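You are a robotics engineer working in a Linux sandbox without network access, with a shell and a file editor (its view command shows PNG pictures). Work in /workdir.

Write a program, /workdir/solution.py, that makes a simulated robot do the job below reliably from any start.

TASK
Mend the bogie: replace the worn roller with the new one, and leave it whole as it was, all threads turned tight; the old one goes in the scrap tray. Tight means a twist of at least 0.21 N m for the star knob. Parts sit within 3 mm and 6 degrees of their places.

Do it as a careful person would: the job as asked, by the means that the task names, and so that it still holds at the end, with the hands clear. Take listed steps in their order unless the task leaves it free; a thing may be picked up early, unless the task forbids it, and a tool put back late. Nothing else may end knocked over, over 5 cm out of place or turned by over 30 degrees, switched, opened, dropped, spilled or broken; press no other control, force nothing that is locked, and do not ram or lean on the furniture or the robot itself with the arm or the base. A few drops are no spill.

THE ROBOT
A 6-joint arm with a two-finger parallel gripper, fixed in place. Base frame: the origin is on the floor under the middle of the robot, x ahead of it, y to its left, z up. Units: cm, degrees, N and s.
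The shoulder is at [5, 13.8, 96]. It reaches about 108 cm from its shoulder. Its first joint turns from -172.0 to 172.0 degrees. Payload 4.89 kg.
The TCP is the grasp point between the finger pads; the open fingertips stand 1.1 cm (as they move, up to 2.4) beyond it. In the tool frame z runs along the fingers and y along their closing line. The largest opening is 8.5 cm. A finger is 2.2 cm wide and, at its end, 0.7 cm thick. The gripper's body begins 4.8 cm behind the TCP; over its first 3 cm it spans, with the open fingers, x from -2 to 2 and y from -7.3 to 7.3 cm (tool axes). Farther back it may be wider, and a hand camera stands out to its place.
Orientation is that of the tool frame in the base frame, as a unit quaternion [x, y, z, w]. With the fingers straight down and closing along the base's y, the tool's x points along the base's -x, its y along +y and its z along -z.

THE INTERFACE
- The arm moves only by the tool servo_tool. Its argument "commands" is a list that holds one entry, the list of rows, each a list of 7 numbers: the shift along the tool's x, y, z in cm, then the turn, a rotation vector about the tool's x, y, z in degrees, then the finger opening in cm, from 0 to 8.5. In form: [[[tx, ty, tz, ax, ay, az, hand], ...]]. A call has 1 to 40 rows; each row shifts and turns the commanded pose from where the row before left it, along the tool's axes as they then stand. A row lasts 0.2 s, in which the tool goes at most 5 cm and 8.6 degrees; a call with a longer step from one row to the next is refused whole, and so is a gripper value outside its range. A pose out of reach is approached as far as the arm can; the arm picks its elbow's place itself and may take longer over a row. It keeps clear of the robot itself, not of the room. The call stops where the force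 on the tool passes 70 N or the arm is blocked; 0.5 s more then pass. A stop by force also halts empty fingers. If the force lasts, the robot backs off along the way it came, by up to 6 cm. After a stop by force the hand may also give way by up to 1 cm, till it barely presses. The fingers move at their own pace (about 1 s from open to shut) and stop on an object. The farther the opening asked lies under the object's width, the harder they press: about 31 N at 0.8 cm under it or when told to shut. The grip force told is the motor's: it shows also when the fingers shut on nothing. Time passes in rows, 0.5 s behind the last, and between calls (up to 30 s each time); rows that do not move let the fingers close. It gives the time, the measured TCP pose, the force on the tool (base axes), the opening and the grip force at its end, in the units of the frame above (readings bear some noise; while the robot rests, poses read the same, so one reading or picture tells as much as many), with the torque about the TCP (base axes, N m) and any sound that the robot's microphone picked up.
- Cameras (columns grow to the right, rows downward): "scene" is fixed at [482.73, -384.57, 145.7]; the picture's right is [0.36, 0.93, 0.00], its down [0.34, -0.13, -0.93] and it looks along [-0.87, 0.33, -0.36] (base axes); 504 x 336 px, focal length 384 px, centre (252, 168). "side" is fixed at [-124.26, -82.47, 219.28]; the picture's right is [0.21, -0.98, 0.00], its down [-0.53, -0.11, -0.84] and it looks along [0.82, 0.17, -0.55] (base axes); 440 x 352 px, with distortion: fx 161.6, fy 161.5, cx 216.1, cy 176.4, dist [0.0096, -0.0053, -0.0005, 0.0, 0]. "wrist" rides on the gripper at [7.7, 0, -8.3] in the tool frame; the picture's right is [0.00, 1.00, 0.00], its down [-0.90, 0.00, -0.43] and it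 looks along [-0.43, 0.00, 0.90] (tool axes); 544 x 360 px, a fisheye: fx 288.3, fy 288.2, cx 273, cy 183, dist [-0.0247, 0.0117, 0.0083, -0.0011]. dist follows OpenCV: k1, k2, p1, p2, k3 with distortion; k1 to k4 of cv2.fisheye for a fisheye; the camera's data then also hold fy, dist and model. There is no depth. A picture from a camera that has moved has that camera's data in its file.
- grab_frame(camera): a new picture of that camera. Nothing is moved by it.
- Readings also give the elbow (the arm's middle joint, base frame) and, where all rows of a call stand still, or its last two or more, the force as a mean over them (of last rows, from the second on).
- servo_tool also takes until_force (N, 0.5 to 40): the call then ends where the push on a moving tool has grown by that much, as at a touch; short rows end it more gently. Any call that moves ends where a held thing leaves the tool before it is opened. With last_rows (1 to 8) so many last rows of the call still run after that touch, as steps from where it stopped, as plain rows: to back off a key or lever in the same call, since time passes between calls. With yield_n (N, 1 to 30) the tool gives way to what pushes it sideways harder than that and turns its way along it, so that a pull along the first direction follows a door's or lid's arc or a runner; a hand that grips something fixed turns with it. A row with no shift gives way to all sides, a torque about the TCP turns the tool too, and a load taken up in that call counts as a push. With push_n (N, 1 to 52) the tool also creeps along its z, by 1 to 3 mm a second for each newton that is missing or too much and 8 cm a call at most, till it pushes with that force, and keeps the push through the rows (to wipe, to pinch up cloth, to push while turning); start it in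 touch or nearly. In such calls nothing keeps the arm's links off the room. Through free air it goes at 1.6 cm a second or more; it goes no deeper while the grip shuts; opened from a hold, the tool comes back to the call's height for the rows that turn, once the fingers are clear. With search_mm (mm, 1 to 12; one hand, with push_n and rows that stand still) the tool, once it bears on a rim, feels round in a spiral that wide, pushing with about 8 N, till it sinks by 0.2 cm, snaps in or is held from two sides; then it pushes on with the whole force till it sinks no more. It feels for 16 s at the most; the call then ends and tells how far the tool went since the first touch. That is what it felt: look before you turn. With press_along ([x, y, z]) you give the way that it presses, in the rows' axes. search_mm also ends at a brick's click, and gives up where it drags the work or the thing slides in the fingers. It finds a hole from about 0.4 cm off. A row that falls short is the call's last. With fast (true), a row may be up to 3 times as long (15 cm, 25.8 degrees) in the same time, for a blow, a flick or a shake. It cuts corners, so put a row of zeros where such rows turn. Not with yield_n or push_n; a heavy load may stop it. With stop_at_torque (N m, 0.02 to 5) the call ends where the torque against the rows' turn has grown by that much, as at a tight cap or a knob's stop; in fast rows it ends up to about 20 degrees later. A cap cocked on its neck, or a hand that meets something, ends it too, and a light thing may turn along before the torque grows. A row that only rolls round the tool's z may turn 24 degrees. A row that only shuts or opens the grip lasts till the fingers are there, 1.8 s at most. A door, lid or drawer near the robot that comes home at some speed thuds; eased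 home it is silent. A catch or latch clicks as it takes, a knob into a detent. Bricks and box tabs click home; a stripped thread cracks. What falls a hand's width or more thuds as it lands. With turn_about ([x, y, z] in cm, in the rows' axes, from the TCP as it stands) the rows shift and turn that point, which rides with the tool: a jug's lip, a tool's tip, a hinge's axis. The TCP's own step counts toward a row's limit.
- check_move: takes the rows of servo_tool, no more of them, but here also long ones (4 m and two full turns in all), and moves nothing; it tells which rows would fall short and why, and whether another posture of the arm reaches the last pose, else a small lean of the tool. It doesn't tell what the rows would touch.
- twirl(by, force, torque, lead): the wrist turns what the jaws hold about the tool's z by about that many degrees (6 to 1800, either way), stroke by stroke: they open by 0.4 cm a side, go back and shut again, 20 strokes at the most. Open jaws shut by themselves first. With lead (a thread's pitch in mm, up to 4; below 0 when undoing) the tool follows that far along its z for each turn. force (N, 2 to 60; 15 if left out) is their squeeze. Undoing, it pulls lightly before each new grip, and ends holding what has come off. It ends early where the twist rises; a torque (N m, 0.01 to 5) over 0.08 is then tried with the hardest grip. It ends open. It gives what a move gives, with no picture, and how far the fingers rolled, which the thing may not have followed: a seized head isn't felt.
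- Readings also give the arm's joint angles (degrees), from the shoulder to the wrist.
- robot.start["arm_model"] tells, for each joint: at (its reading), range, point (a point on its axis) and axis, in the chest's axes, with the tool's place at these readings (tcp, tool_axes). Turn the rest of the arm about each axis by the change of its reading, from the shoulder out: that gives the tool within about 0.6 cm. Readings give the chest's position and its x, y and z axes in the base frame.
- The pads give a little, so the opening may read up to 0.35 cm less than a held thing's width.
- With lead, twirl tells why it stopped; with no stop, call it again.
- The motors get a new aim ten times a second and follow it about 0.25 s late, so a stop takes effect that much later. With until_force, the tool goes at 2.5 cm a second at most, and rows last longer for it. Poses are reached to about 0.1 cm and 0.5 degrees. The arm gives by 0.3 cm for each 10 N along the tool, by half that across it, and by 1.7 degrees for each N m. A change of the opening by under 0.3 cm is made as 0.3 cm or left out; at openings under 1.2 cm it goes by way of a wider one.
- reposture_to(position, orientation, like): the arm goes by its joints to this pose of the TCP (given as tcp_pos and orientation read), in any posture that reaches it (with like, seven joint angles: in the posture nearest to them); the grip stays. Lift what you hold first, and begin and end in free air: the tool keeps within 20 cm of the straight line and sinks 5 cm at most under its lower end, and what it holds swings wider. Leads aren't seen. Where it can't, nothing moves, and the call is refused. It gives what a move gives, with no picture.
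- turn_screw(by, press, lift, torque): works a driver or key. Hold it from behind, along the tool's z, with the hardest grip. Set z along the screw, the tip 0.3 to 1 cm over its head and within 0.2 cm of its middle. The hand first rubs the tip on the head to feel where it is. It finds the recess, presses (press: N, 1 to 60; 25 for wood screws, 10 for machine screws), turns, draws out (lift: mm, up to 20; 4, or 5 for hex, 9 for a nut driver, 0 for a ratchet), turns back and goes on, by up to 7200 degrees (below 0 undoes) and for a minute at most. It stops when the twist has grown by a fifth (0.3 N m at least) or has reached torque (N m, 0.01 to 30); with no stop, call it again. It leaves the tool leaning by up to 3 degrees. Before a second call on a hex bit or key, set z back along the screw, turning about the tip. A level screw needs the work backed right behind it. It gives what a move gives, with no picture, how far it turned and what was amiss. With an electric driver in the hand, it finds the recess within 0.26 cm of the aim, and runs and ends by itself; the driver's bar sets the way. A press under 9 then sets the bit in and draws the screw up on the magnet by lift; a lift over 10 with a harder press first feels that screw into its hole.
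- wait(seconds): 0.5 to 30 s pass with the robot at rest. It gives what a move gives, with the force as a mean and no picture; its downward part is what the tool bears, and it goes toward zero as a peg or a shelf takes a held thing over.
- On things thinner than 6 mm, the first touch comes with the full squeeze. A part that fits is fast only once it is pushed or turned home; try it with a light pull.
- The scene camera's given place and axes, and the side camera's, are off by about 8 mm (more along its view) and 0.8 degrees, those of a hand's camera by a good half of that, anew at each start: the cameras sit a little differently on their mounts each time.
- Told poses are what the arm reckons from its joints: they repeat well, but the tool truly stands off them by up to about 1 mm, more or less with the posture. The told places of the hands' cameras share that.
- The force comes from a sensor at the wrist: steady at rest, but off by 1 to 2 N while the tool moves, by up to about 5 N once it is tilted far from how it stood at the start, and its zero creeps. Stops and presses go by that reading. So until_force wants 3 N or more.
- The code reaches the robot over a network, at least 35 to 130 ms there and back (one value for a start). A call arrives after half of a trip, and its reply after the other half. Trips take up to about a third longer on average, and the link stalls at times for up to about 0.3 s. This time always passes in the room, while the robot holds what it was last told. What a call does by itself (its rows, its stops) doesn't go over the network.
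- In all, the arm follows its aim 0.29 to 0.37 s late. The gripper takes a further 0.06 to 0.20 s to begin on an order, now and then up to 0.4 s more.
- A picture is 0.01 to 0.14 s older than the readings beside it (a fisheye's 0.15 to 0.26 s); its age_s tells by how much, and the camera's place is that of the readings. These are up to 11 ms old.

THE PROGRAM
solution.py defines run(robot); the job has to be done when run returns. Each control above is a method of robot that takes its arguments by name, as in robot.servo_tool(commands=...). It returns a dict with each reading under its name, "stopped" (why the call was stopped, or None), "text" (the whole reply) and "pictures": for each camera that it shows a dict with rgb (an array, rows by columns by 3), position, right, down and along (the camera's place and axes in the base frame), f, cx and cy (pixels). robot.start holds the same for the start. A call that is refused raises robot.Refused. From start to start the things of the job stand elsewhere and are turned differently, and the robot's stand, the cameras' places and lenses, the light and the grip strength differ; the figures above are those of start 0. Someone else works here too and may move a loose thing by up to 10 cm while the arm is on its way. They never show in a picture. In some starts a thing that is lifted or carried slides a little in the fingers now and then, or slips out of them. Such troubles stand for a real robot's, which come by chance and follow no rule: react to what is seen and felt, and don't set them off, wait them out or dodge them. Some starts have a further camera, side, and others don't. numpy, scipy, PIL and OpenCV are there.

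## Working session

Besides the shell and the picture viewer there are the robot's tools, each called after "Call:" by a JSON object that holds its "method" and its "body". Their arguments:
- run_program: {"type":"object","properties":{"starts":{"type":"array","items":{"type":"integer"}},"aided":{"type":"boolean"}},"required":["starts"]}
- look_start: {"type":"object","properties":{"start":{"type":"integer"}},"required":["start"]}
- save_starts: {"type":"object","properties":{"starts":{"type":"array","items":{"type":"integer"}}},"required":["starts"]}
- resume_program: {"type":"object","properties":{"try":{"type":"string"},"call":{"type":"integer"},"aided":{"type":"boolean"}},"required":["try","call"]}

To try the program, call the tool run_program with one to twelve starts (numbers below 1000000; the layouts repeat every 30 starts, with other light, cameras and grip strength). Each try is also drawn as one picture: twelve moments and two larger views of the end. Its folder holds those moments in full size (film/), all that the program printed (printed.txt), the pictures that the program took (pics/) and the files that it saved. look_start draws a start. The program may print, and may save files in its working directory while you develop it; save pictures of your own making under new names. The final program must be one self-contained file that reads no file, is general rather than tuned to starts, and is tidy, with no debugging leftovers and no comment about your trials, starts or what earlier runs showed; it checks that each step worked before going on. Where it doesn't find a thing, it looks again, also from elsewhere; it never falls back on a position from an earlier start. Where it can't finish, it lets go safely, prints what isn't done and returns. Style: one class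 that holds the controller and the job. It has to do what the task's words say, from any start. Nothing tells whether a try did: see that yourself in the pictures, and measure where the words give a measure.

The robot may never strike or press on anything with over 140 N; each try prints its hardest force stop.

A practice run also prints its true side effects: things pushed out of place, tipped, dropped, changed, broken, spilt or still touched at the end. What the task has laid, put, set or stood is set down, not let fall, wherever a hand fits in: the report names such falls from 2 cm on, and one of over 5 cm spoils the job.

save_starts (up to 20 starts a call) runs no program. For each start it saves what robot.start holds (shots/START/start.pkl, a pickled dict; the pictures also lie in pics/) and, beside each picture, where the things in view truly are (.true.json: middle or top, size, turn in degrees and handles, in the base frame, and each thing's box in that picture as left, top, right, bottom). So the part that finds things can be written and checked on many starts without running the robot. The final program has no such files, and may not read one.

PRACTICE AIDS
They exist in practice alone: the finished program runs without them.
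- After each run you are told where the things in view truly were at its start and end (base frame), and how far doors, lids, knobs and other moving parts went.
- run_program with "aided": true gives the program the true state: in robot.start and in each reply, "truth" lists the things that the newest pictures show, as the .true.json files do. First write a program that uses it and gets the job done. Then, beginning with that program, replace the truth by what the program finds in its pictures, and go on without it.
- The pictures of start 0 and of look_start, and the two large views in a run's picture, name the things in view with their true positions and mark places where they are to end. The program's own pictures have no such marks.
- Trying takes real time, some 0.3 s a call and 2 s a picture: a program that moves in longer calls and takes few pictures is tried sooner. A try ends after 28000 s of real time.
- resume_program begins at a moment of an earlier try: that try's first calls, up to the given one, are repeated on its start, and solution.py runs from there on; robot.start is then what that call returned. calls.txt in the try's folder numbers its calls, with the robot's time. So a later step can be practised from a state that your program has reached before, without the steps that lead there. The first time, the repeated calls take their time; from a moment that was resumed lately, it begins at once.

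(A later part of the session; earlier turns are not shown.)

View /workdir/pics/m.png

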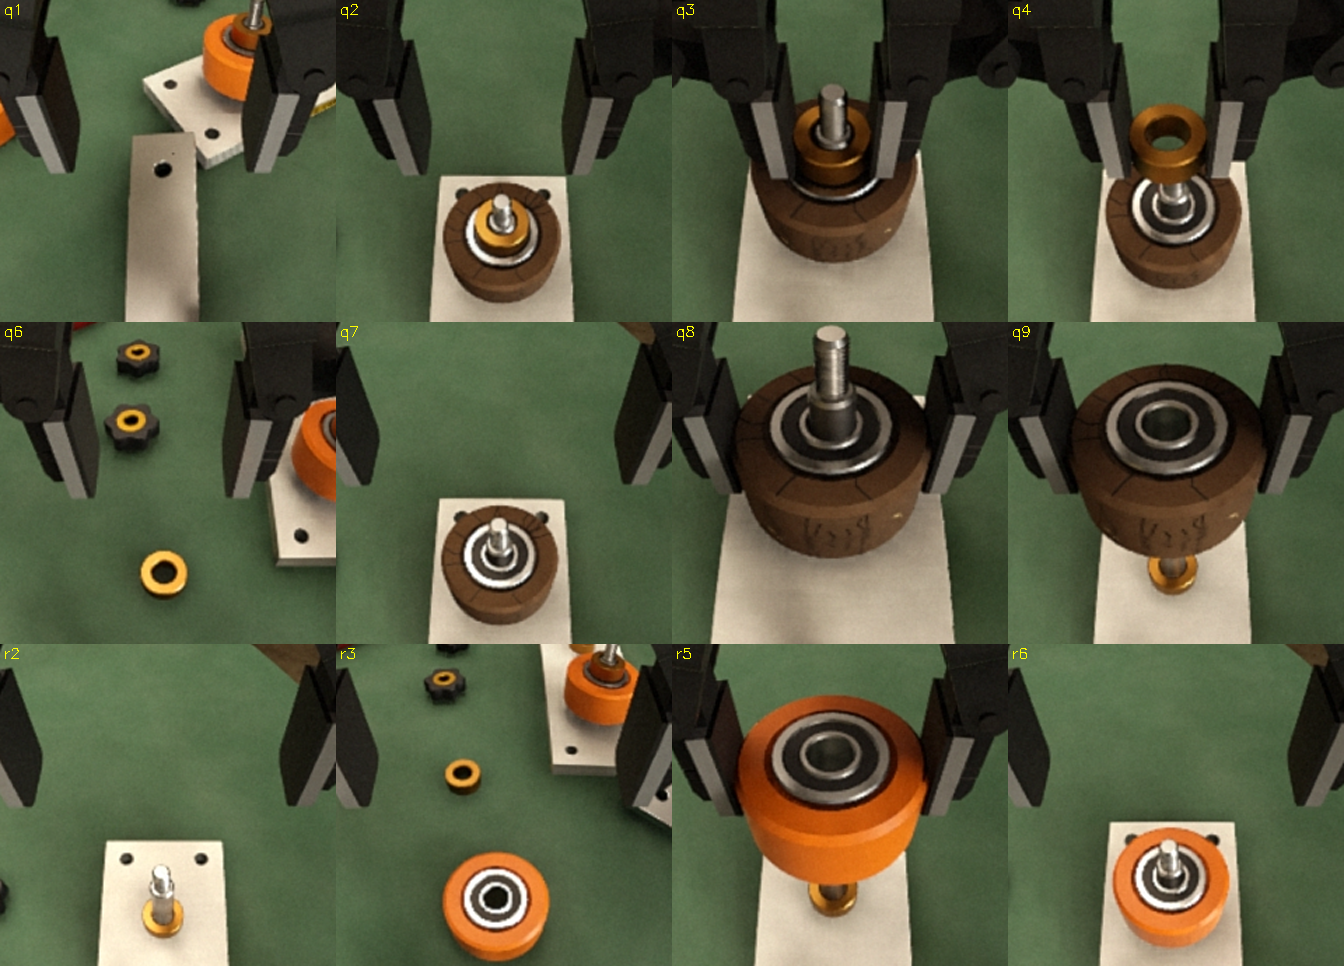

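```bash
cd /workdir; cat > lib2.py <<'E'
import numpy as np, pickle, time
from scipy.spatial.transform import Rotation as Rot
def down(yaw, tilt=0):
    return Rot.from_euler('z',yaw,degrees=True)*Rot.from_euler('y',-tilt,degrees=True)*Rot.from_quat([0,1,0,0])
def unit(a): return np.array([np.cos(np.radians(a)),np.sin(np.radians(a)),0])
class Arm:
    def __init__(s,robot):
        s.r=robot; s.last=robot.start; s.g=8.5
    @property
    def p(s): return np.array(s.last['tcp_pos'])
    @property
    def R(s): return Rot.from_quat(s.last['orientation'])
    @property
    def yaw(s):
        j=s.last['joint angles']; y=s.R.apply([0,1,0]); a=np.degrees(np.arctan2(-y[0],y[1]))
        return a+360*round((j[0]-j[6]-a)/360)
    def move(s,p,yaw=None,g=None,step=6,astep=20,still=0,**kw):
        p=np.array(p,float); y0=s.yaw; yaw=y0 if yaw is None else yaw; s.g=s.g if g is None else g
        n=int(max(1,np.ceil(np.linalg.norm(p-s.p)/step),np.ceil(abs(yaw-y0)/astep)))
        rows=[]; R=s.R; lean=(down(y0).inv()*R).as_rotvec()
        for i in range(1,n+1):
            R2=down(y0+(yaw-y0)*i/n)*Rot.from_rotvec(lean*(1-i/n))
            rows.append([*map(float,R.inv().apply((p-s.p)/n)),*map(float,(R.inv()*R2).as_rotvec(degrees=True)),float(s.g)]); R=R2
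        rows+=[[0,0,0,0,0,0,s.g]]*still
        if not kw: kw={'fast':True}
        s.last=s.r.servo_tool(commands=[rows],**kw)
        return s.last
    def show(s,*a):
        l=s.last
        print(*[np.round(x,2) if isinstance(x,np.ndarray) else x for x in a],'| t',l['time'],'p',l['tcp_pos'],'tilt',np.round(np.degrees(s.R.apply([0,0,1])[:2]),2),'yaw %.2f'%s.yaw,'F',l['contact_force'],'T',l['torque'],'gap',l['finger_gap'],'gf',l['gripper_force'],l['stopped'] or '')
    def snap(s,name):
        o=s.r.grab_frame(camera='wrist'); o['reading']={k:v for k,v in s.last.items() if k not in('pictures','truth')}
        pickle.dump(o,open(f'{name}.pkl','wb'))
        return o
E
cat lib2.py > solution.py; cat >> solution.py <<'E'
def run(robot):
    t0=time.time(); print('start',t0)
    a=Arm(robot); seen={}
    def snap(n):
        for t in a.snap(n)['truth']:
            if t['name']=='roller' and t['centre'][2]>76: continue
            seen[t['name']]=t
    a.move(a.p*[1,1,0]+[0,0,110])
    xs=(12,52) if a.p[0]<30 else (52,12)
    for x in xs:
        a.move([x,50,110],90,still=2); snap(f'o{x}')
    B=np.array(seen['bogie base']['centre'])*[1,1,0]; A=seen['bogie base']['yaw']
    bear=np.degrees(np.arctan2(B[1],B[0]-6))-13
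    ys=sorted(bear+(A+90*k-bear+180)%360-180 for k in range(4))
    if ys[0]<bear-160: ys[0]=bear-160
    if ys[3]>bear+160: ys[3]=bear+160
    for i,(y,z,d) in enumerate(zip(ys[::-1],(98,90,90,98),(0,-1,-1,0))):
        a.move(B+[0,0,z]+d*unit(y),y,still=2); a.show('c'); snap(f'c{i}')
    if 'roller' in seen:
        N=np.array(seen['roller']['centre'])*[1,1,0]
        a.move(N+[0,0,92],45); a.move(N+[0,0,85],45,still=2); snap('n'); snap('n2')
    print('end',time.time(),time.time()-t0)
E
```

```text
(no output)
```

Call:
{"method": "run_program", "body": {"starts": [0,1,2,3,5,6,7,8,9,10,11,12], "aided": true}}

```text
start 0: the program ran to its end; ended at 19 s after 17 calls; force stops 0; side effects: none; picture: runs/008_start0/film.png
truly, at the start (base frame, cm): bogie base middle [36.3, 66.5, 78.1], turned 22.0 degrees; bronze spacer middle [32.0, 64.8, 75.7], turned 22.0 degrees; roller middle [32.0, 64.8, 77.8], turned 22.0 degrees; bronze spacer middle [40.6, 68.2, 75.7], turned 22.0 degrees; bronze spacer middle [40.6, 68.2, 79.8], turned 22.0 degrees; bridge plate middle [36.3, 66.5, 80.9], turned 22.0 degrees; worn roller middle [40.6, 68.2, 77.8], turned 22.0 degrees; scrap top [65.0, 72.2, 74.4], turned 3.0 degrees
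truly, at the end (base frame, cm): bogie base middle [36.3, 66.5, 78.1], turned 22.0 degrees; roller middle [32.0, 64.8, 77.8], turned 22.0 degrees; roller middle [14.7, 64.9, 75.5], turned 76.0 degrees; bridge plate middle [36.3, 66.5, 80.9], turned 22.0 degrees; star knob middle [40.6, 68.2, 82.1], turned 22.0 degrees; scrap top [65.0, 72.2, 74.4], turned 3.0 degrees; leaflet middle [37.4, 99.3, 87.3], turned -16.0 degrees
start 1798189018.4476614
c | t 8.4 p [36.35, 66.41, 97.95] tilt [-0.25  0.07] yaw 202.01 F [-0.4, 0.4, 0.0] T [-0.06, -0.06, 0.01] gap 8.51 gf 0.1 
c | t 10.6 p [36.68, 65.56, 90.02] tilt [ 0.09 -0.06] yaw 111.76 F [-0.4, 0.5, 0.1] T [-0.05, -0.08, 0.02] gap 8.51 gf 0.1 
c | t 12.8 p [35.43, 66.11, 90.0] tilt [0.2  0.16] yaw 22.15 F [0.1, 0.5, -0.1] T [-0.06, 0.0, 0.01] gap 8.51 gf 0.0 
c | t 15.0 p [36.27, 66.53, 98.04] tilt [ 0.1  -0.06] yaw -67.82 F [-0.4, 0.6, -0.8] T [-0.07, -0.07, -0.01] gap 8.51 gf 0.1 
end 1798189076.3337777 57.88611674308777

start 1: the program ran to its end; ended at 18 s after 17 calls; force stops 0; side effects: none; picture: runs/008_start1/film.png
truly, at the start (base frame, cm): bogie base middle [26.2, 65.7, 78.1], turned 1.0 degrees; roller middle [21.6, 65.6, 77.8], turned 1.0 degrees; roller middle [18.0, 55.2, 75.5], turned 91.0 degrees; bridge plate middle [26.2, 65.7, 80.9], turned 1.0 degrees; star knob middle [21.6, 65.6, 82.1], turned 1.0 degrees; star knob middle [30.8, 65.8, 82.1], turned 1.0 degrees; worn roller middle [30.8, 65.8, 77.8], turned 1.0 degrees; scrap top [65.0, 62.2, 74.4], turned 3.0 degrees
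truly, at the end (base frame, cm): bogie base middle [26.2, 65.7, 78.1], turned 1.0 degrees; bronze spacer middle [21.6, 65.6, 79.8], turned 1.0 degrees; roller middle [21.6, 65.6, 77.8], turned 1.0 degrees; bronze spacer middle [30.8, 65.8, 79.8], turned 1.0 degrees; roller middle [18.0, 55.2, 75.5], turned 91.0 degrees; bridge plate middle [26.2, 65.7, 80.9], turned 1.0 degrees; star knob middle [21.6, 65.6, 82.1], turned 1.0 degrees; worn roller middle [30.8, 65.8, 77.8], turned 1.0 degrees; scrap top [65.0, 62.2, 74.4], turned 3.0 degrees; leaflet middle [33.9, 87.2, 87.3], turned 0.0 degrees
start 1798188936.0705817
c | t 7.7 p [26.17, 65.77, 98.02] tilt [-0.34 -0.  ] yaw 180.92 F [-0.1, 0.1, 0.2] T [0.0, -0.03, 0.01] gap 8.52 gf 0.1 
c | t 9.8 p [26.25, 64.66, 90.05] tilt [0. 0.] yaw 91.13 F [0.2, 0.4, -0.1] T [-0.05, 0.03, 0.01] gap 8.52 gf 0.0 
c | t 11.9 p [25.16, 65.77, 89.98] tilt [ 0.   -0.23] yaw 0.69 F [0.4, -0.2, -0.3] T [0.03, 0.04, 0.01] gap 8.52 gf 0.1 
c | t 14.0 p [26.2, 65.62, 98.03] tilt [0.08 0.24] yaw -88.87 F [-0.2, 0.1, -0.1] T [-0.01, -0.03, 0.01] gap 8.52 gf 0.0 
end 1798188990.4742994 54.40371918678284

start 2: the program ran to its end; ended at 19 s after 17 calls; force stops 0; side effects: none; picture: runs/008_start2/film.png
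truly, at the start (base frame, cm): bogie base middle [46.6, 68.2, 78.1], turned 32.0 degrees; bronze spacer middle [42.7, 65.8, 79.8], turned 32.0 degrees; roller middle [42.7, 65.8, 77.8], turned 32.0 degrees; roller middle [22.7, 70.4, 75.5], turned 70.0 degrees; bridge plate middle [46.6, 68.2, 80.9], turned 32.0 degrees; star knob middle [42.7, 65.8, 82.1], turned 32.0 degrees; star knob middle [50.4, 70.7, 82.1], turned 32.0 degrees; worn roller middle [50.4, 70.7, 77.8], turned 32.0 degrees; scrap top [70.0, 72.2, 74.4], turned 3.0 degrees
truly, at the end (base frame, cm): bogie base middle [46.6, 68.2, 78.1], turned 32.0 degrees; bronze spacer middle [42.7, 65.8, 79.8], turned 32.0 degrees; roller middle [42.7, 65.8, 77.8], turned 32.0 degrees; roller middle [22.7, 70.4, 75.5], turned 70.0 degrees; bridge plate middle [46.6, 68.2, 80.9], turned 32.0 degrees; star knob middle [50.4, 70.7, 82.1], turned 32.0 degrees; scrap top [70.0, 72.2, 74.4], turned 3.0 degrees; leaflet middle [34.3, 96.0, 87.3], turned -8.0 degrees
start 1798189018.4787016
c | t 8.8 p [46.62, 68.12, 97.95] tilt [-0.09 -0.14] yaw 206.13 F [-0.3, -0.2, -0.2] T [0.03, -0.05, 0.03] gap 8.52 gf 0.1 
c | t 10.9 p [47.15, 67.41, 90.09] tilt [0. 0.] yaw 122.20 F [-0.9, -0.3, 0.7] T [0.04, -0.12, 0.02] gap 8.52 gf 0.1 
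c | t 13.1 p [45.75, 67.65, 90.01] tilt [0.11 0.03] yaw 31.80 F [0.2, -0.5, 0.3] T [0.07, 0.05, -0.01] gap 8.52 gf 0.1 
c | t 15.2 p [46.55, 68.19, 97.95] tilt [0.11 0.2 ] yaw -57.90 F [0.2, -1.1, -0.2] T [0.17, 0.05, 0.0] gap 8.52 gf 0.0 
end 1798189070.472101 51.99340009689331

start 3: the program ran to its end; ended at 19 s after 17 calls; force stops 0; side effects: none; picture: runs/008_start3/film.png
truly, at the start (base frame, cm): bogie base middle [41.6, 64.3, 78.1], turned 14.0 degrees; bronze spacer middle [37.2, 63.2, 79.8], turned 14.0 degrees; roller middle [37.2, 63.2, 77.8], turned 14.0 degrees; bronze spacer middle [46.1, 65.4, 79.8], turned 14.0 degrees; roller middle [20.4, 50.9, 75.5], turned 9.0 degrees; bridge plate middle [41.6, 64.3, 80.9], turned 14.0 degrees; star knob middle [37.2, 63.2, 82.1], turned 14.0 degrees; star knob middle [46.1, 65.4, 82.1], turned 14.0 degrees; worn roller middle [46.1, 65.4, 77.8], turned 14.0 degrees; scrap top [65.0, 57.2, 74.4], turned 3.0 degrees
truly, at the end (base frame, cm): bogie base middle [41.6, 64.3, 78.1], turned 14.0 degrees; bronze spacer middle [37.2, 63.2, 75.7], turned 14.0 degrees; bronze spacer middle [37.2, 63.2, 79.8], turned 14.0 degrees; roller middle [37.2, 63.2, 77.8], turned 14.0 degrees; bronze spacer middle [46.1, 65.4, 75.7], turned 14.0 degrees; roller middle [20.4, 50.9, 75.5], turned 9.0 degrees; bridge plate middle [41.6, 64.3, 80.9], turned 14.0 degrees; star knob middle [37.2, 63.2, 82.1], turned 14.0 degrees; worn roller middle [46.1, 65.4, 77.8], turned 14.0 degrees; leaflet middle [28.1, 86.5, 87.3], turned -13.0 degrees
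start 1798188937.0931287
c | t 8.2 p [41.7, 64.18, 98.05] tilt [ 0.13 -0.1 ] yaw 193.67 F [-0.4, 0.6, -0.1] T [-0.09, -0.07, 0.01] gap 8.51 gf 0.1 
c | t 10.4 p [41.75, 63.43, 90.0] tilt [-0.14 -0.18] yaw 104.22 F [0.0, 0.0, -0.2] T [-0.01, -0.01, 0.02] gap 8.51 gf 0.0 
c | t 12.6 p [40.68, 64.07, 90.01] tilt [-0.01  0.11] yaw 14.14 F [0.5, -0.4, -0.4] T [0.06, 0.07, 0.02] gap 8.51 gf 0.1 
c | t 14.8 p [41.51, 64.22, 97.96] tilt [0.14 0.18] yaw -76.03 F [-0.2, -0.2, 0.3] T [0.03, -0.05, -0.01] gap 8.51 gf 0.2 
end 1798188992.0664282 54.973299980163574

start 5: the program ran to its end; ended at 20 s after 17 calls; force stops 0; side effects: none; picture: runs/008_start5/film.png
truly, at the start (base frame, cm): bogie base middle [18.7, 50.2, 78.1], turned -7.0 degrees; roller middle [14.1, 50.8, 77.8], turned -7.0 degrees; roller middle [0.8, 53.7, 75.5], turned 170.0 degrees; bridge plate middle [18.7, 50.2, 80.9], turned -7.0 degrees; star knob middle [14.1, 50.8, 82.1], turned -7.0 degrees; star knob middle [23.2, 49.7, 82.1], turned -7.0 degrees; worn roller middle [23.2, 49.7, 77.8], turned -7.0 degrees; scrap top [55.0, 57.2, 74.4], turned 3.0 degrees
truly, at the end (base frame, cm): bogie base middle [18.7, 50.2, 78.1], turned -7.0 degrees; roller middle [14.1, 50.8, 77.8], turned -7.0 degrees; roller middle [0.8, 53.7, 75.5], turned 170.0 degrees; bridge plate middle [18.7, 50.2, 80.9], turned -7.0 degrees; star knob middle [14.1, 50.8, 82.1], turned -7.0 degrees; worn roller middle [23.2, 49.7, 77.8], turned -7.0 degrees; leaflet middle [29.9, 84.3, 87.3], turned -15.0 degrees; oil can middle [-25.0, 89.7, 83.3], turned 15.0 degrees
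start 1798188980.1615071
c | t 8.6 p [18.71, 50.11, 98.05] tilt [0.01 0.23] yaw 173.35 F [0.6, -0.3, -0.1] T [0.03, 0.09, 0.0] gap 8.51 gf 0.0 
c | t 10.9 p [18.58, 49.24, 90.01] tilt [-0.09 -0.08] yaw 82.78 F [0.2, -0.2, 0.3] T [0.0, 0.02, 0.0] gap 8.51 gf 0.1 
c | t 13.3 p [17.72, 50.33, 89.99] tilt [0. 0.] yaw -7.00 F [0.7, -0.4, 0.2] T [0.06, 0.08, 0.0] gap 8.51 gf 0.0 
c | t 15.6 p [18.65, 50.21, 97.96] tilt [0.26 0.23] yaw -96.81 F [0.2, 0.2, -0.4] T [-0.04, 0.03, -0.01] gap 8.51 gf 0.2 
end 1798189027.7699974 47.60849046707153

start 6: the program ran to its end; ended at 20 s after 17 calls; force stops 0; side effects: none; picture: runs/008_start6/film.png
truly, at the start (base frame, cm): bogie base middle [18.9, 67.5, 78.1], turned 27.0 degrees; roller middle [14.8, 65.5, 77.8], turned 27.0 degrees; roller middle [36.5, 65.7, 75.5], turned 140.0 degrees; bridge plate middle [18.9, 67.5, 80.9], turned 27.0 degrees; star knob middle [14.8, 65.5, 82.1], turned 27.0 degrees; star knob middle [23.0, 69.6, 82.1], turned 27.0 degrees; worn roller middle [23.0, 69.6, 77.8], turned 27.0 degrees; scrap top [60.0, 67.2, 74.4], turned 3.0 degrees
truly, at the end (base frame, cm): bogie base middle [18.9, 67.5, 78.1], turned 27.0 degrees; bronze spacer middle [14.8, 65.5, 79.8], turned 27.0 degrees; roller middle [14.8, 65.5, 77.8], turned 27.0 degrees; bronze spacer middle [23.0, 69.6, 79.8], turned 27.0 degrees; roller middle [36.5, 65.7, 75.5], turned 140.0 degrees; bridge plate middle [18.9, 67.5, 80.9], turned 27.0 degrees; star knob middle [14.8, 65.5, 82.1], turned 27.0 degrees; star knob middle [23.0, 69.6, 82.1], turned 27.0 degrees; worn roller middle [23.0, 69.6, 77.8], turned 27.0 degrees; leaflet middle [41.7, 89.8, 87.3], turned 3.0 degrees; scrap tray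 middle [60.0, 67.2, 75.6], turned 3.0 degrees
start 1798188979.129852
c | t 8.8 p [18.89, 67.53, 97.98] tilt [0. 0.] yaw 206.96 F [-0.2, 0.0, 0.5] T [0.01, -0.03, -0.01] gap 8.51 gf 0.0 
c | t 11.0 p [19.31, 66.65, 89.99] tilt [-0.26  0.02] yaw 117.23 F [0.2, -0.4, 1.0] T [0.05, 0.02, 0.02] gap 8.51 gf 0.0 
c | t 13.3 p [18.05, 67.07, 89.99] tilt [ 0.14 -0.09] yaw 26.71 F [-0.1, 0.0, 0.1] T [0.0, -0.01, -0.01] gap 8.51 gf 0.1 
c | t 15.6 p [18.85, 67.44, 97.95] tilt [0. 0.] yaw -62.93 F [0.1, 0.4, 0.1] T [-0.06, 0.01, -0.02] gap 8.51 gf 0.1 
end 1798189028.7987638 49.668912172317505

start 7: the program ran to its end; ended at 18 s after 17 calls; force stops 0; side effects: none; picture: runs/008_start7/film.png
truly, at the start (base frame, cm): bogie base middle [40.8, 55.4, 78.1], turned -49.0 degrees; roller middle [37.7, 58.8, 77.8], turned -49.0 degrees; roller middle [19.7, 63.3, 75.5], turned 128.0 degrees; bridge plate middle [40.8, 55.4, 80.9], turned -49.0 degrees; star knob middle [37.7, 58.8, 82.1], turned -49.0 degrees; star knob middle [43.8, 51.9, 82.1], turned -49.0 degrees; worn roller middle [43.8, 51.9, 77.8], turned -49.0 degrees; scrap top [60.0, 62.2, 74.4], turned 3.0 degrees; scrap tray middle [60.0, 62.2, 75.6], turned 3.0 degrees
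truly, at the end (base frame, cm): bogie base middle [40.8, 55.4, 78.1], turned -49.0 degrees; bronze spacer middle [37.7, 58.8, 79.8], turned -49.0 degrees; roller middle [37.7, 58.8, 77.8], turned -49.0 degrees; bronze spacer middle [43.8, 51.9, 75.7], turned -49.0 degrees; bronze spacer middle [43.8, 51.9, 79.8], turned -49.0 degrees; roller middle [19.7, 63.3, 75.5], turned 128.0 degrees; bridge plate middle [40.8, 55.4, 80.9], turned -49.0 degrees; star knob middle [37.7, 58.8, 82.1], turned -49.0 degrees; star knob middle [43.8, 51.9, 82.1], turned -49.0 degrees; worn roller middle [43.8, 51.9, 77.8], turned -49.0 degrees; scrap top [60.0, 62.2, 74.4], turned 3.0 degrees; leaflet middle [26.0, 91.3, 87.3], turned -9.0 degrees; scrap tray middle [60.0, 62.2, 75.6], turned 3.0 degrees
start 1798188936.4764006
c | t 8.2 p [40.94, 55.41, 97.99] tilt [-0.02  0.11] yaw 204.82 F [0.1, 0.3, 0.9] T [-0.05, 0.02, 0.01] gap 8.52 gf 0.0 
c | t 10.2 p [41.39, 54.59, 89.99] tilt [ 0.16 -0.2 ] yaw 130.97 F [-0.3, -0.3, 0.4] T [0.05, -0.07, 0.01] gap 8.52 gf 0.1 
c | t 12.4 p [40.03, 54.75, 90.0] tilt [-0.15  0.07] yaw 40.96 F [0.8, -0.3, 1.3] T [0.06, 0.1, -0.01] gap 8.52 gf 0.1 
c | t 14.6 p [40.77, 55.42, 97.98] tilt [0.26 0.01] yaw -48.93 F [-0.2, -0.2, 0.5] T [0.05, -0.04, 0.01] gap 8.52 gf 0.2 
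end 1798188992.133769 55.657368898391724

start 8: the program ran to its end; ended at 21 s after 17 calls; force stops 0; side effects: none; picture: runs/008_start8/film.png
truly, at the start (base frame, cm): bogie base middle [3.7, 72.3, 78.1], turned -39.0 degrees; roller middle [0.2, 75.2, 77.8], turned -39.0 degrees; roller middle [46.5, 59.2, 75.5], turned 173.0 degrees; bridge plate middle [3.7, 72.3, 80.9], turned -39.0 degrees; star knob middle [0.2, 75.2, 82.1], turned -39.0 degrees; star knob middle [7.3, 69.3, 82.1], turned -39.0 degrees; worn roller middle [7.3, 69.3, 77.8], turned -39.0 degrees; scrap top [60.0, 72.2, 74.4], turned 3.0 degrees
truly, at the end (base frame, cm): bogie base middle [3.7, 72.3, 78.1], turned -39.0 degrees; roller middle [0.2, 75.2, 77.8], turned -39.0 degrees; roller middle [46.5, 59.2, 75.5], turned 173.0 degrees; bridge plate middle [3.7, 72.3, 80.9], turned -39.0 degrees; worn roller middle [7.3, 69.3, 77.8], turned -39.0 degrees; scrap top [60.0, 72.2, 74.4], turned 3.0 degrees; scrap tray middle [60.0, 72.2, 75.6], turned 3.0 degrees; leaflet middle [28.2, 100.2, 87.3], turned -6.0 degrees
start 1798188933.5973687
c | t 8.8 p [3.63, 72.23, 97.94] tilt [ 0.05 -0.1 ] yaw 231.03 F [-0.2, 0.2, -0.2] T [-0.01, -0.04, -0.01] gap 8.52 gf 0.1 
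c | t 11.1 p [4.51, 71.7, 90.02] tilt [0. 0.] yaw 141.10 F [0.0, 0.1, 0.3] T [-0.04, 0.0, -0.02] gap 8.52 gf 0.1 
c | t 13.3 p [3.06, 71.53, 90.04] tilt [0.05 0.15] yaw 50.93 F [0.4, 0.2, -0.3] T [0.0, 0.06, -0.01] gap 8.52 gf 0.0 
c | t 15.5 p [3.71, 72.29, 97.94] tilt [-0.04 -0.11] yaw -38.90 F [-0.1, -0.1, 0.0] T [0.03, 0.0, -0.02] gap 8.52 gf 0.1 
end 1798188988.0644538 54.46708607673645

start 9: the program ran to its end; ended at 19 s after 17 calls; force stops 0; side effects: none; picture: runs/008_start9/film.png
truly, at the start (base frame, cm): bogie base middle [34.8, 62.0, 78.1], turned 5.0 degrees; roller middle [30.2, 61.7, 77.8], turned 5.0 degrees; roller middle [2.3, 68.6, 75.5], turned 35.0 degrees; bridge plate middle [34.8, 62.0, 80.9], turned 5.0 degrees; star knob middle [30.2, 61.7, 82.1], turned 5.0 degrees; star knob middle [39.4, 62.4, 82.1], turned 5.0 degrees; worn roller middle [39.4, 62.4, 77.8], turned 5.0 degrees; scrap top [60.0, 67.2, 74.4], turned 3.0 degrees
truly, at the end (base frame, cm): bogie base middle [34.8, 62.0, 78.1], turned 5.0 degrees; bronze spacer middle [30.2, 61.7, 75.7], turned 5.0 degrees; roller middle [30.2, 61.7, 77.8], turned 5.0 degrees; roller middle [2.3, 68.6, 75.5], turned 35.0 degrees; bridge plate middle [34.8, 62.0, 80.9], turned 5.0 degrees; worn roller middle [39.4, 62.4, 77.8], turned 5.0 degrees; scrap top [60.0, 67.2, 74.4], turned 3.0 degrees; leaflet middle [28.2, 96.7, 87.3], turned 10.0 degrees; oil can middle [-20.0, 99.7, 83.3], turned 15.0 degrees
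start 1798188980.237537
c | t 7.9 p [34.91, 61.95, 98.09] tilt [0.34 0.13] yaw 184.70 F [-0.2, -0.2, 0.2] T [0.03, -0.03, 0.01] gap 8.52 gf 0.0 
c | t 10.1 p [34.89, 60.97, 89.98] tilt [-0.06 -0.41] yaw 95.27 F [0.0, 0.3, 0.1] T [-0.04, 0.0, 0.01] gap 8.52 gf 0.0 
c | t 12.3 p [33.81, 61.92, 90.03] tilt [-0.01  0.11] yaw 5.04 F [0.0, -0.1, -0.1] T [0.02, 0.01, 0.01] gap 8.52 gf 0.0 
c | t 14.6 p [34.78, 61.99, 97.96] tilt [0.32 0.18] yaw -85.22 F [-0.5, 0.6, 0.1] T [-0.1, -0.07, 0.0] gap 8.52 gf 0.1 
end 1798189026.064761 45.82722449302673

start 10: the program ran to its end; ended at 20 s after 17 calls; force stops 0; side effects: none; picture: runs/008_start10/film.png
truly, at the start (base frame, cm): bogie base middle [48.0, 60.3, 78.1], turned -58.0 degrees; roller middle [45.6, 64.2, 77.8], turned -58.0 degrees; roller middle [15.1, 65.7, 75.5], turned -178.0 degrees; bridge plate middle [48.0, 60.3, 80.9], turned -58.0 degrees; star knob middle [45.6, 64.2, 82.1], turned -58.0 degrees; star knob middle [50.4, 56.4, 82.1], turned -58.0 degrees; worn roller middle [50.4, 56.4, 77.8], turned -58.0 degrees; scrap top [70.0, 62.2, 74.4], turned 3.0 degrees
truly, at the end (base frame, cm): bogie base middle [48.0, 60.3, 78.1], turned -58.0 degrees; roller middle [45.6, 64.2, 77.8], turned -58.0 degrees; bronze spacer middle [50.4, 56.4, 75.7], turned -58.0 degrees; bronze spacer middle [50.4, 56.4, 79.8], turned -58.0 degrees; roller middle [15.1, 65.7, 75.5], turned -178.0 degrees; bridge plate middle [48.0, 60.3, 80.9], turned -58.0 degrees; star knob middle [50.4, 56.4, 82.1], turned -58.0 degrees; worn roller middle [50.4, 56.4, 77.8], turned -58.0 degrees; oil can middle [-10.0, 94.7, 83.3], turned 15.0 degrees; leaflet middle [48.2, 92.6, 87.3], turned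 -12.0 degrees
start 1798188977.093461
c | t 8.7 p [47.96, 60.29, 97.93] tilt [-0.11 -0.02] yaw 202.26 F [-0.7, -0.5, 0.2] T [0.07, -0.11, 0.01] gap 8.51 gf 0.0 
c | t 10.9 p [48.57, 59.39, 90.01] tilt [-0.01 -0.26] yaw 121.59 F [0.3, 0.4, 1.5] T [-0.06, 0.04, 0.01] gap 8.51 gf 0.0 
c | t 13.1 p [47.14, 59.76, 90.03] tilt [0.11 0.03] yaw 32.05 F [0.7, 0.3, 0.6] T [-0.04, 0.09, 0.01] gap 8.51 gf 0.1 
c | t 15.3 p [48.01, 60.27, 97.93] tilt [ 0.2  -0.11] yaw -58.00 F [-0.2, 0.1, -0.1] T [-0.02, -0.03, 0.0] gap 8.51 gf 0.1 
end 1798189026.3605618 49.267101764678955

start 11: the program ran to its end; ended at 20 s after 17 calls; force stops 0; side effects: none; picture: runs/008_start11/film.png
truly, at the start (base frame, cm): bogie base middle [48.6, 57.3, 78.1], turned -77.0 degrees; roller middle [47.6, 61.8, 77.8], turned -77.0 degrees; roller middle [29.4, 64.1, 75.5], turned 74.0 degrees; bridge plate middle [48.6, 57.3, 80.9], turned -77.0 degrees; star knob middle [47.6, 61.8, 82.1], turned -77.0 degrees; star knob middle [49.6, 52.8, 82.1], turned -77.0 degrees; worn roller middle [49.6, 52.8, 77.8], turned -77.0 degrees; scrap top [70.0, 57.2, 74.4], turned 3.0 degrees; leaflet middle [42.8, 85.9, 87.3], turned -10.0 degrees
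truly, at the end (base frame, cm): bogie base middle [48.6, 57.3, 78.1], turned -77.0 degrees; roller middle [47.6, 61.8, 77.8], turned -77.0 degrees; bronze spacer middle [49.6, 52.8, 75.7], turned -77.0 degrees; bronze spacer middle [49.6, 52.8, 79.8], turned -77.0 degrees; roller middle [29.4, 64.1, 75.5], turned 74.0 degrees; bridge plate middle [48.6, 57.3, 80.9], turned -77.0 degrees; star knob middle [49.6, 52.8, 82.1], turned -77.0 degrees; worn roller middle [49.6, 52.8, 77.8], turned -77.0 degrees; scrap top [70.0, 57.2, 74.4], turned 3.0 degrees; leaflet middle [42.8, 85.9, 87.3], turned -10.0 degrees; scrap tray middle [70.0, 57.2, 75.6], turned 3.0 degrees
start 1798189018.7327242
c | t 8.7 p [48.59, 57.4, 97.98] tilt [-0.1  -0.13] yaw 192.63 F [0.8, -0.2, 0.7] T [0.02, 0.11, 0.0] gap 8.53 gf 0.0 
c | t 11.2 p [48.87, 56.35, 89.95] tilt [-0.18  0.14] yaw 103.40 F [-0.7, 0.4, 0.4] T [-0.04, -0.09, -0.01] gap 8.53 gf 0.1 
c | t 13.6 p [47.62, 57.05, 90.0] tilt [ 0.01 -0.11] yaw 12.97 F [-0.4, 0.2, -0.1] T [-0.03, -0.05, 0.0] gap 8.53 gf 0.1 
c | t 16.0 p [48.54, 57.29, 98.01] tilt [ 0.34 -0.12] yaw -76.93 F [-0.6, 0.8, -0.3] T [-0.12, -0.08, -0.02] gap 8.53 gf 0.0 
end 1798189075.788349 57.0556263923645

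start 12: the program ran to its end; ended at 18 s after 17 calls; force stops 0; side effects: none; picture: runs/008_start12/film.png
truly, at the start (base frame, cm): bogie base middle [30.7, 53.9, 78.1], turned -29.0 degrees; roller middle [26.6, 56.2, 77.8], turned -29.0 degrees; roller middle [9.2, 51.3, 75.5], turned -78.0 degrees; bridge plate middle [30.7, 53.9, 80.9], turned -29.0 degrees; star knob middle [26.6, 56.2, 82.1], turned -29.0 degrees; star knob middle [34.7, 51.7, 82.1], turned -29.0 degrees; worn roller middle [34.7, 51.7, 77.8], turned -29.0 degrees; scrap top [65.0, 57.2, 74.4], turned 3.0 degrees; scrap tray middle [65.0, 57.2, 75.6], turned 3.0 degrees
truly, at the end (base frame, cm): bogie base middle [30.7, 53.9, 78.1], turned -29.0 degrees; bronze spacer middle [26.6, 56.2, 79.8], turned -29.0 degrees; roller middle [26.6, 56.2, 77.8], turned -29.0 degrees; roller middle [9.2, 51.3, 75.5], turned -78.0 degrees; bridge plate middle [30.7, 53.9, 80.9], turned -29.0 degrees; star knob middle [26.6, 56.2, 82.1], turned -29.0 degrees; star knob middle [34.7, 51.7, 82.1], turned -29.0 degrees; scrap top [65.0, 57.2, 74.4], turned 3.0 degrees; leaflet middle [29.1, 85.1, 87.3], turned -3.0 degrees
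start 1798189014.5944247
c | t 7.7 p [30.65, 53.95, 98.04] tilt [-0.25 -0.05] yaw 151.04 F [-0.5, -0.2, 0.3] T [0.02, -0.07, -0.01] gap 8.51 gf 0.1 
c | t 9.9 p [30.26, 52.99, 89.95] tilt [ 0.37 -0.18] yaw 61.02 F [-0.5, -0.1, 0.0] T [0.01, -0.09, 0.0] gap 8.51 gf 0.0 
c | t 12.1 p [29.84, 54.42, 90.0] tilt [-0.22  0.06] yaw -28.96 F [-0.1, -0.5, 0.3] T [0.07, -0.02, -0.01] gap 8.51 gf 0.0 
c | t 14.0 p [30.66, 53.86, 97.98] tilt [ 0.14 -0.18] yaw -107.50 F [-0.5, -0.2, 0.0] T [0.02, -0.07, -0.01] gap 8.51 gf 0.0 
end 1798189066.735132 52.14070796966553
```

```bash
cd /workdir; ls runs; grep -h "^start\|^end" runs/*/printed.txt
```

```text
002_start1
004_start4
005_start4
006_start4
007_start4
008_start0
008_start1
008_start10
008_start11
008_start12
008_start2
008_start3
008_start5
008_start6
008_start7
008_start8
008_start9
start 1798189018.4476614
end 1798189076.3337777 57.88611674308777
start 1798188936.0705817
end 1798188990.4742994 54.40371918678284
start 1798188977.093461
end 1798189026.3605618 49.267101764678955
start 1798189018.7327242
end 1798189075.788349 57.0556263923645
start 1798189014.5944247
end 1798189066.735132 52.14070796966553
start 1798189018.4787016
end 1798189070.472101 51.99340009689331
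start 1798188937.0931287
end 1798188992.0664282 54.973299980163574
start 1798188980.1615071
end 1798189027.7699974 47.60849046707153
start 1798188979.129852
end 1798189028.7987638 49.668912172317505
start 1798188936.4764006
end 1798188992.133769 55.657368898391724
start 1798188933.5973687
end 1798188988.0644538 54.46708607673645
start 1798188980.237537
end 1798189026.064761 45.82722449302673
```

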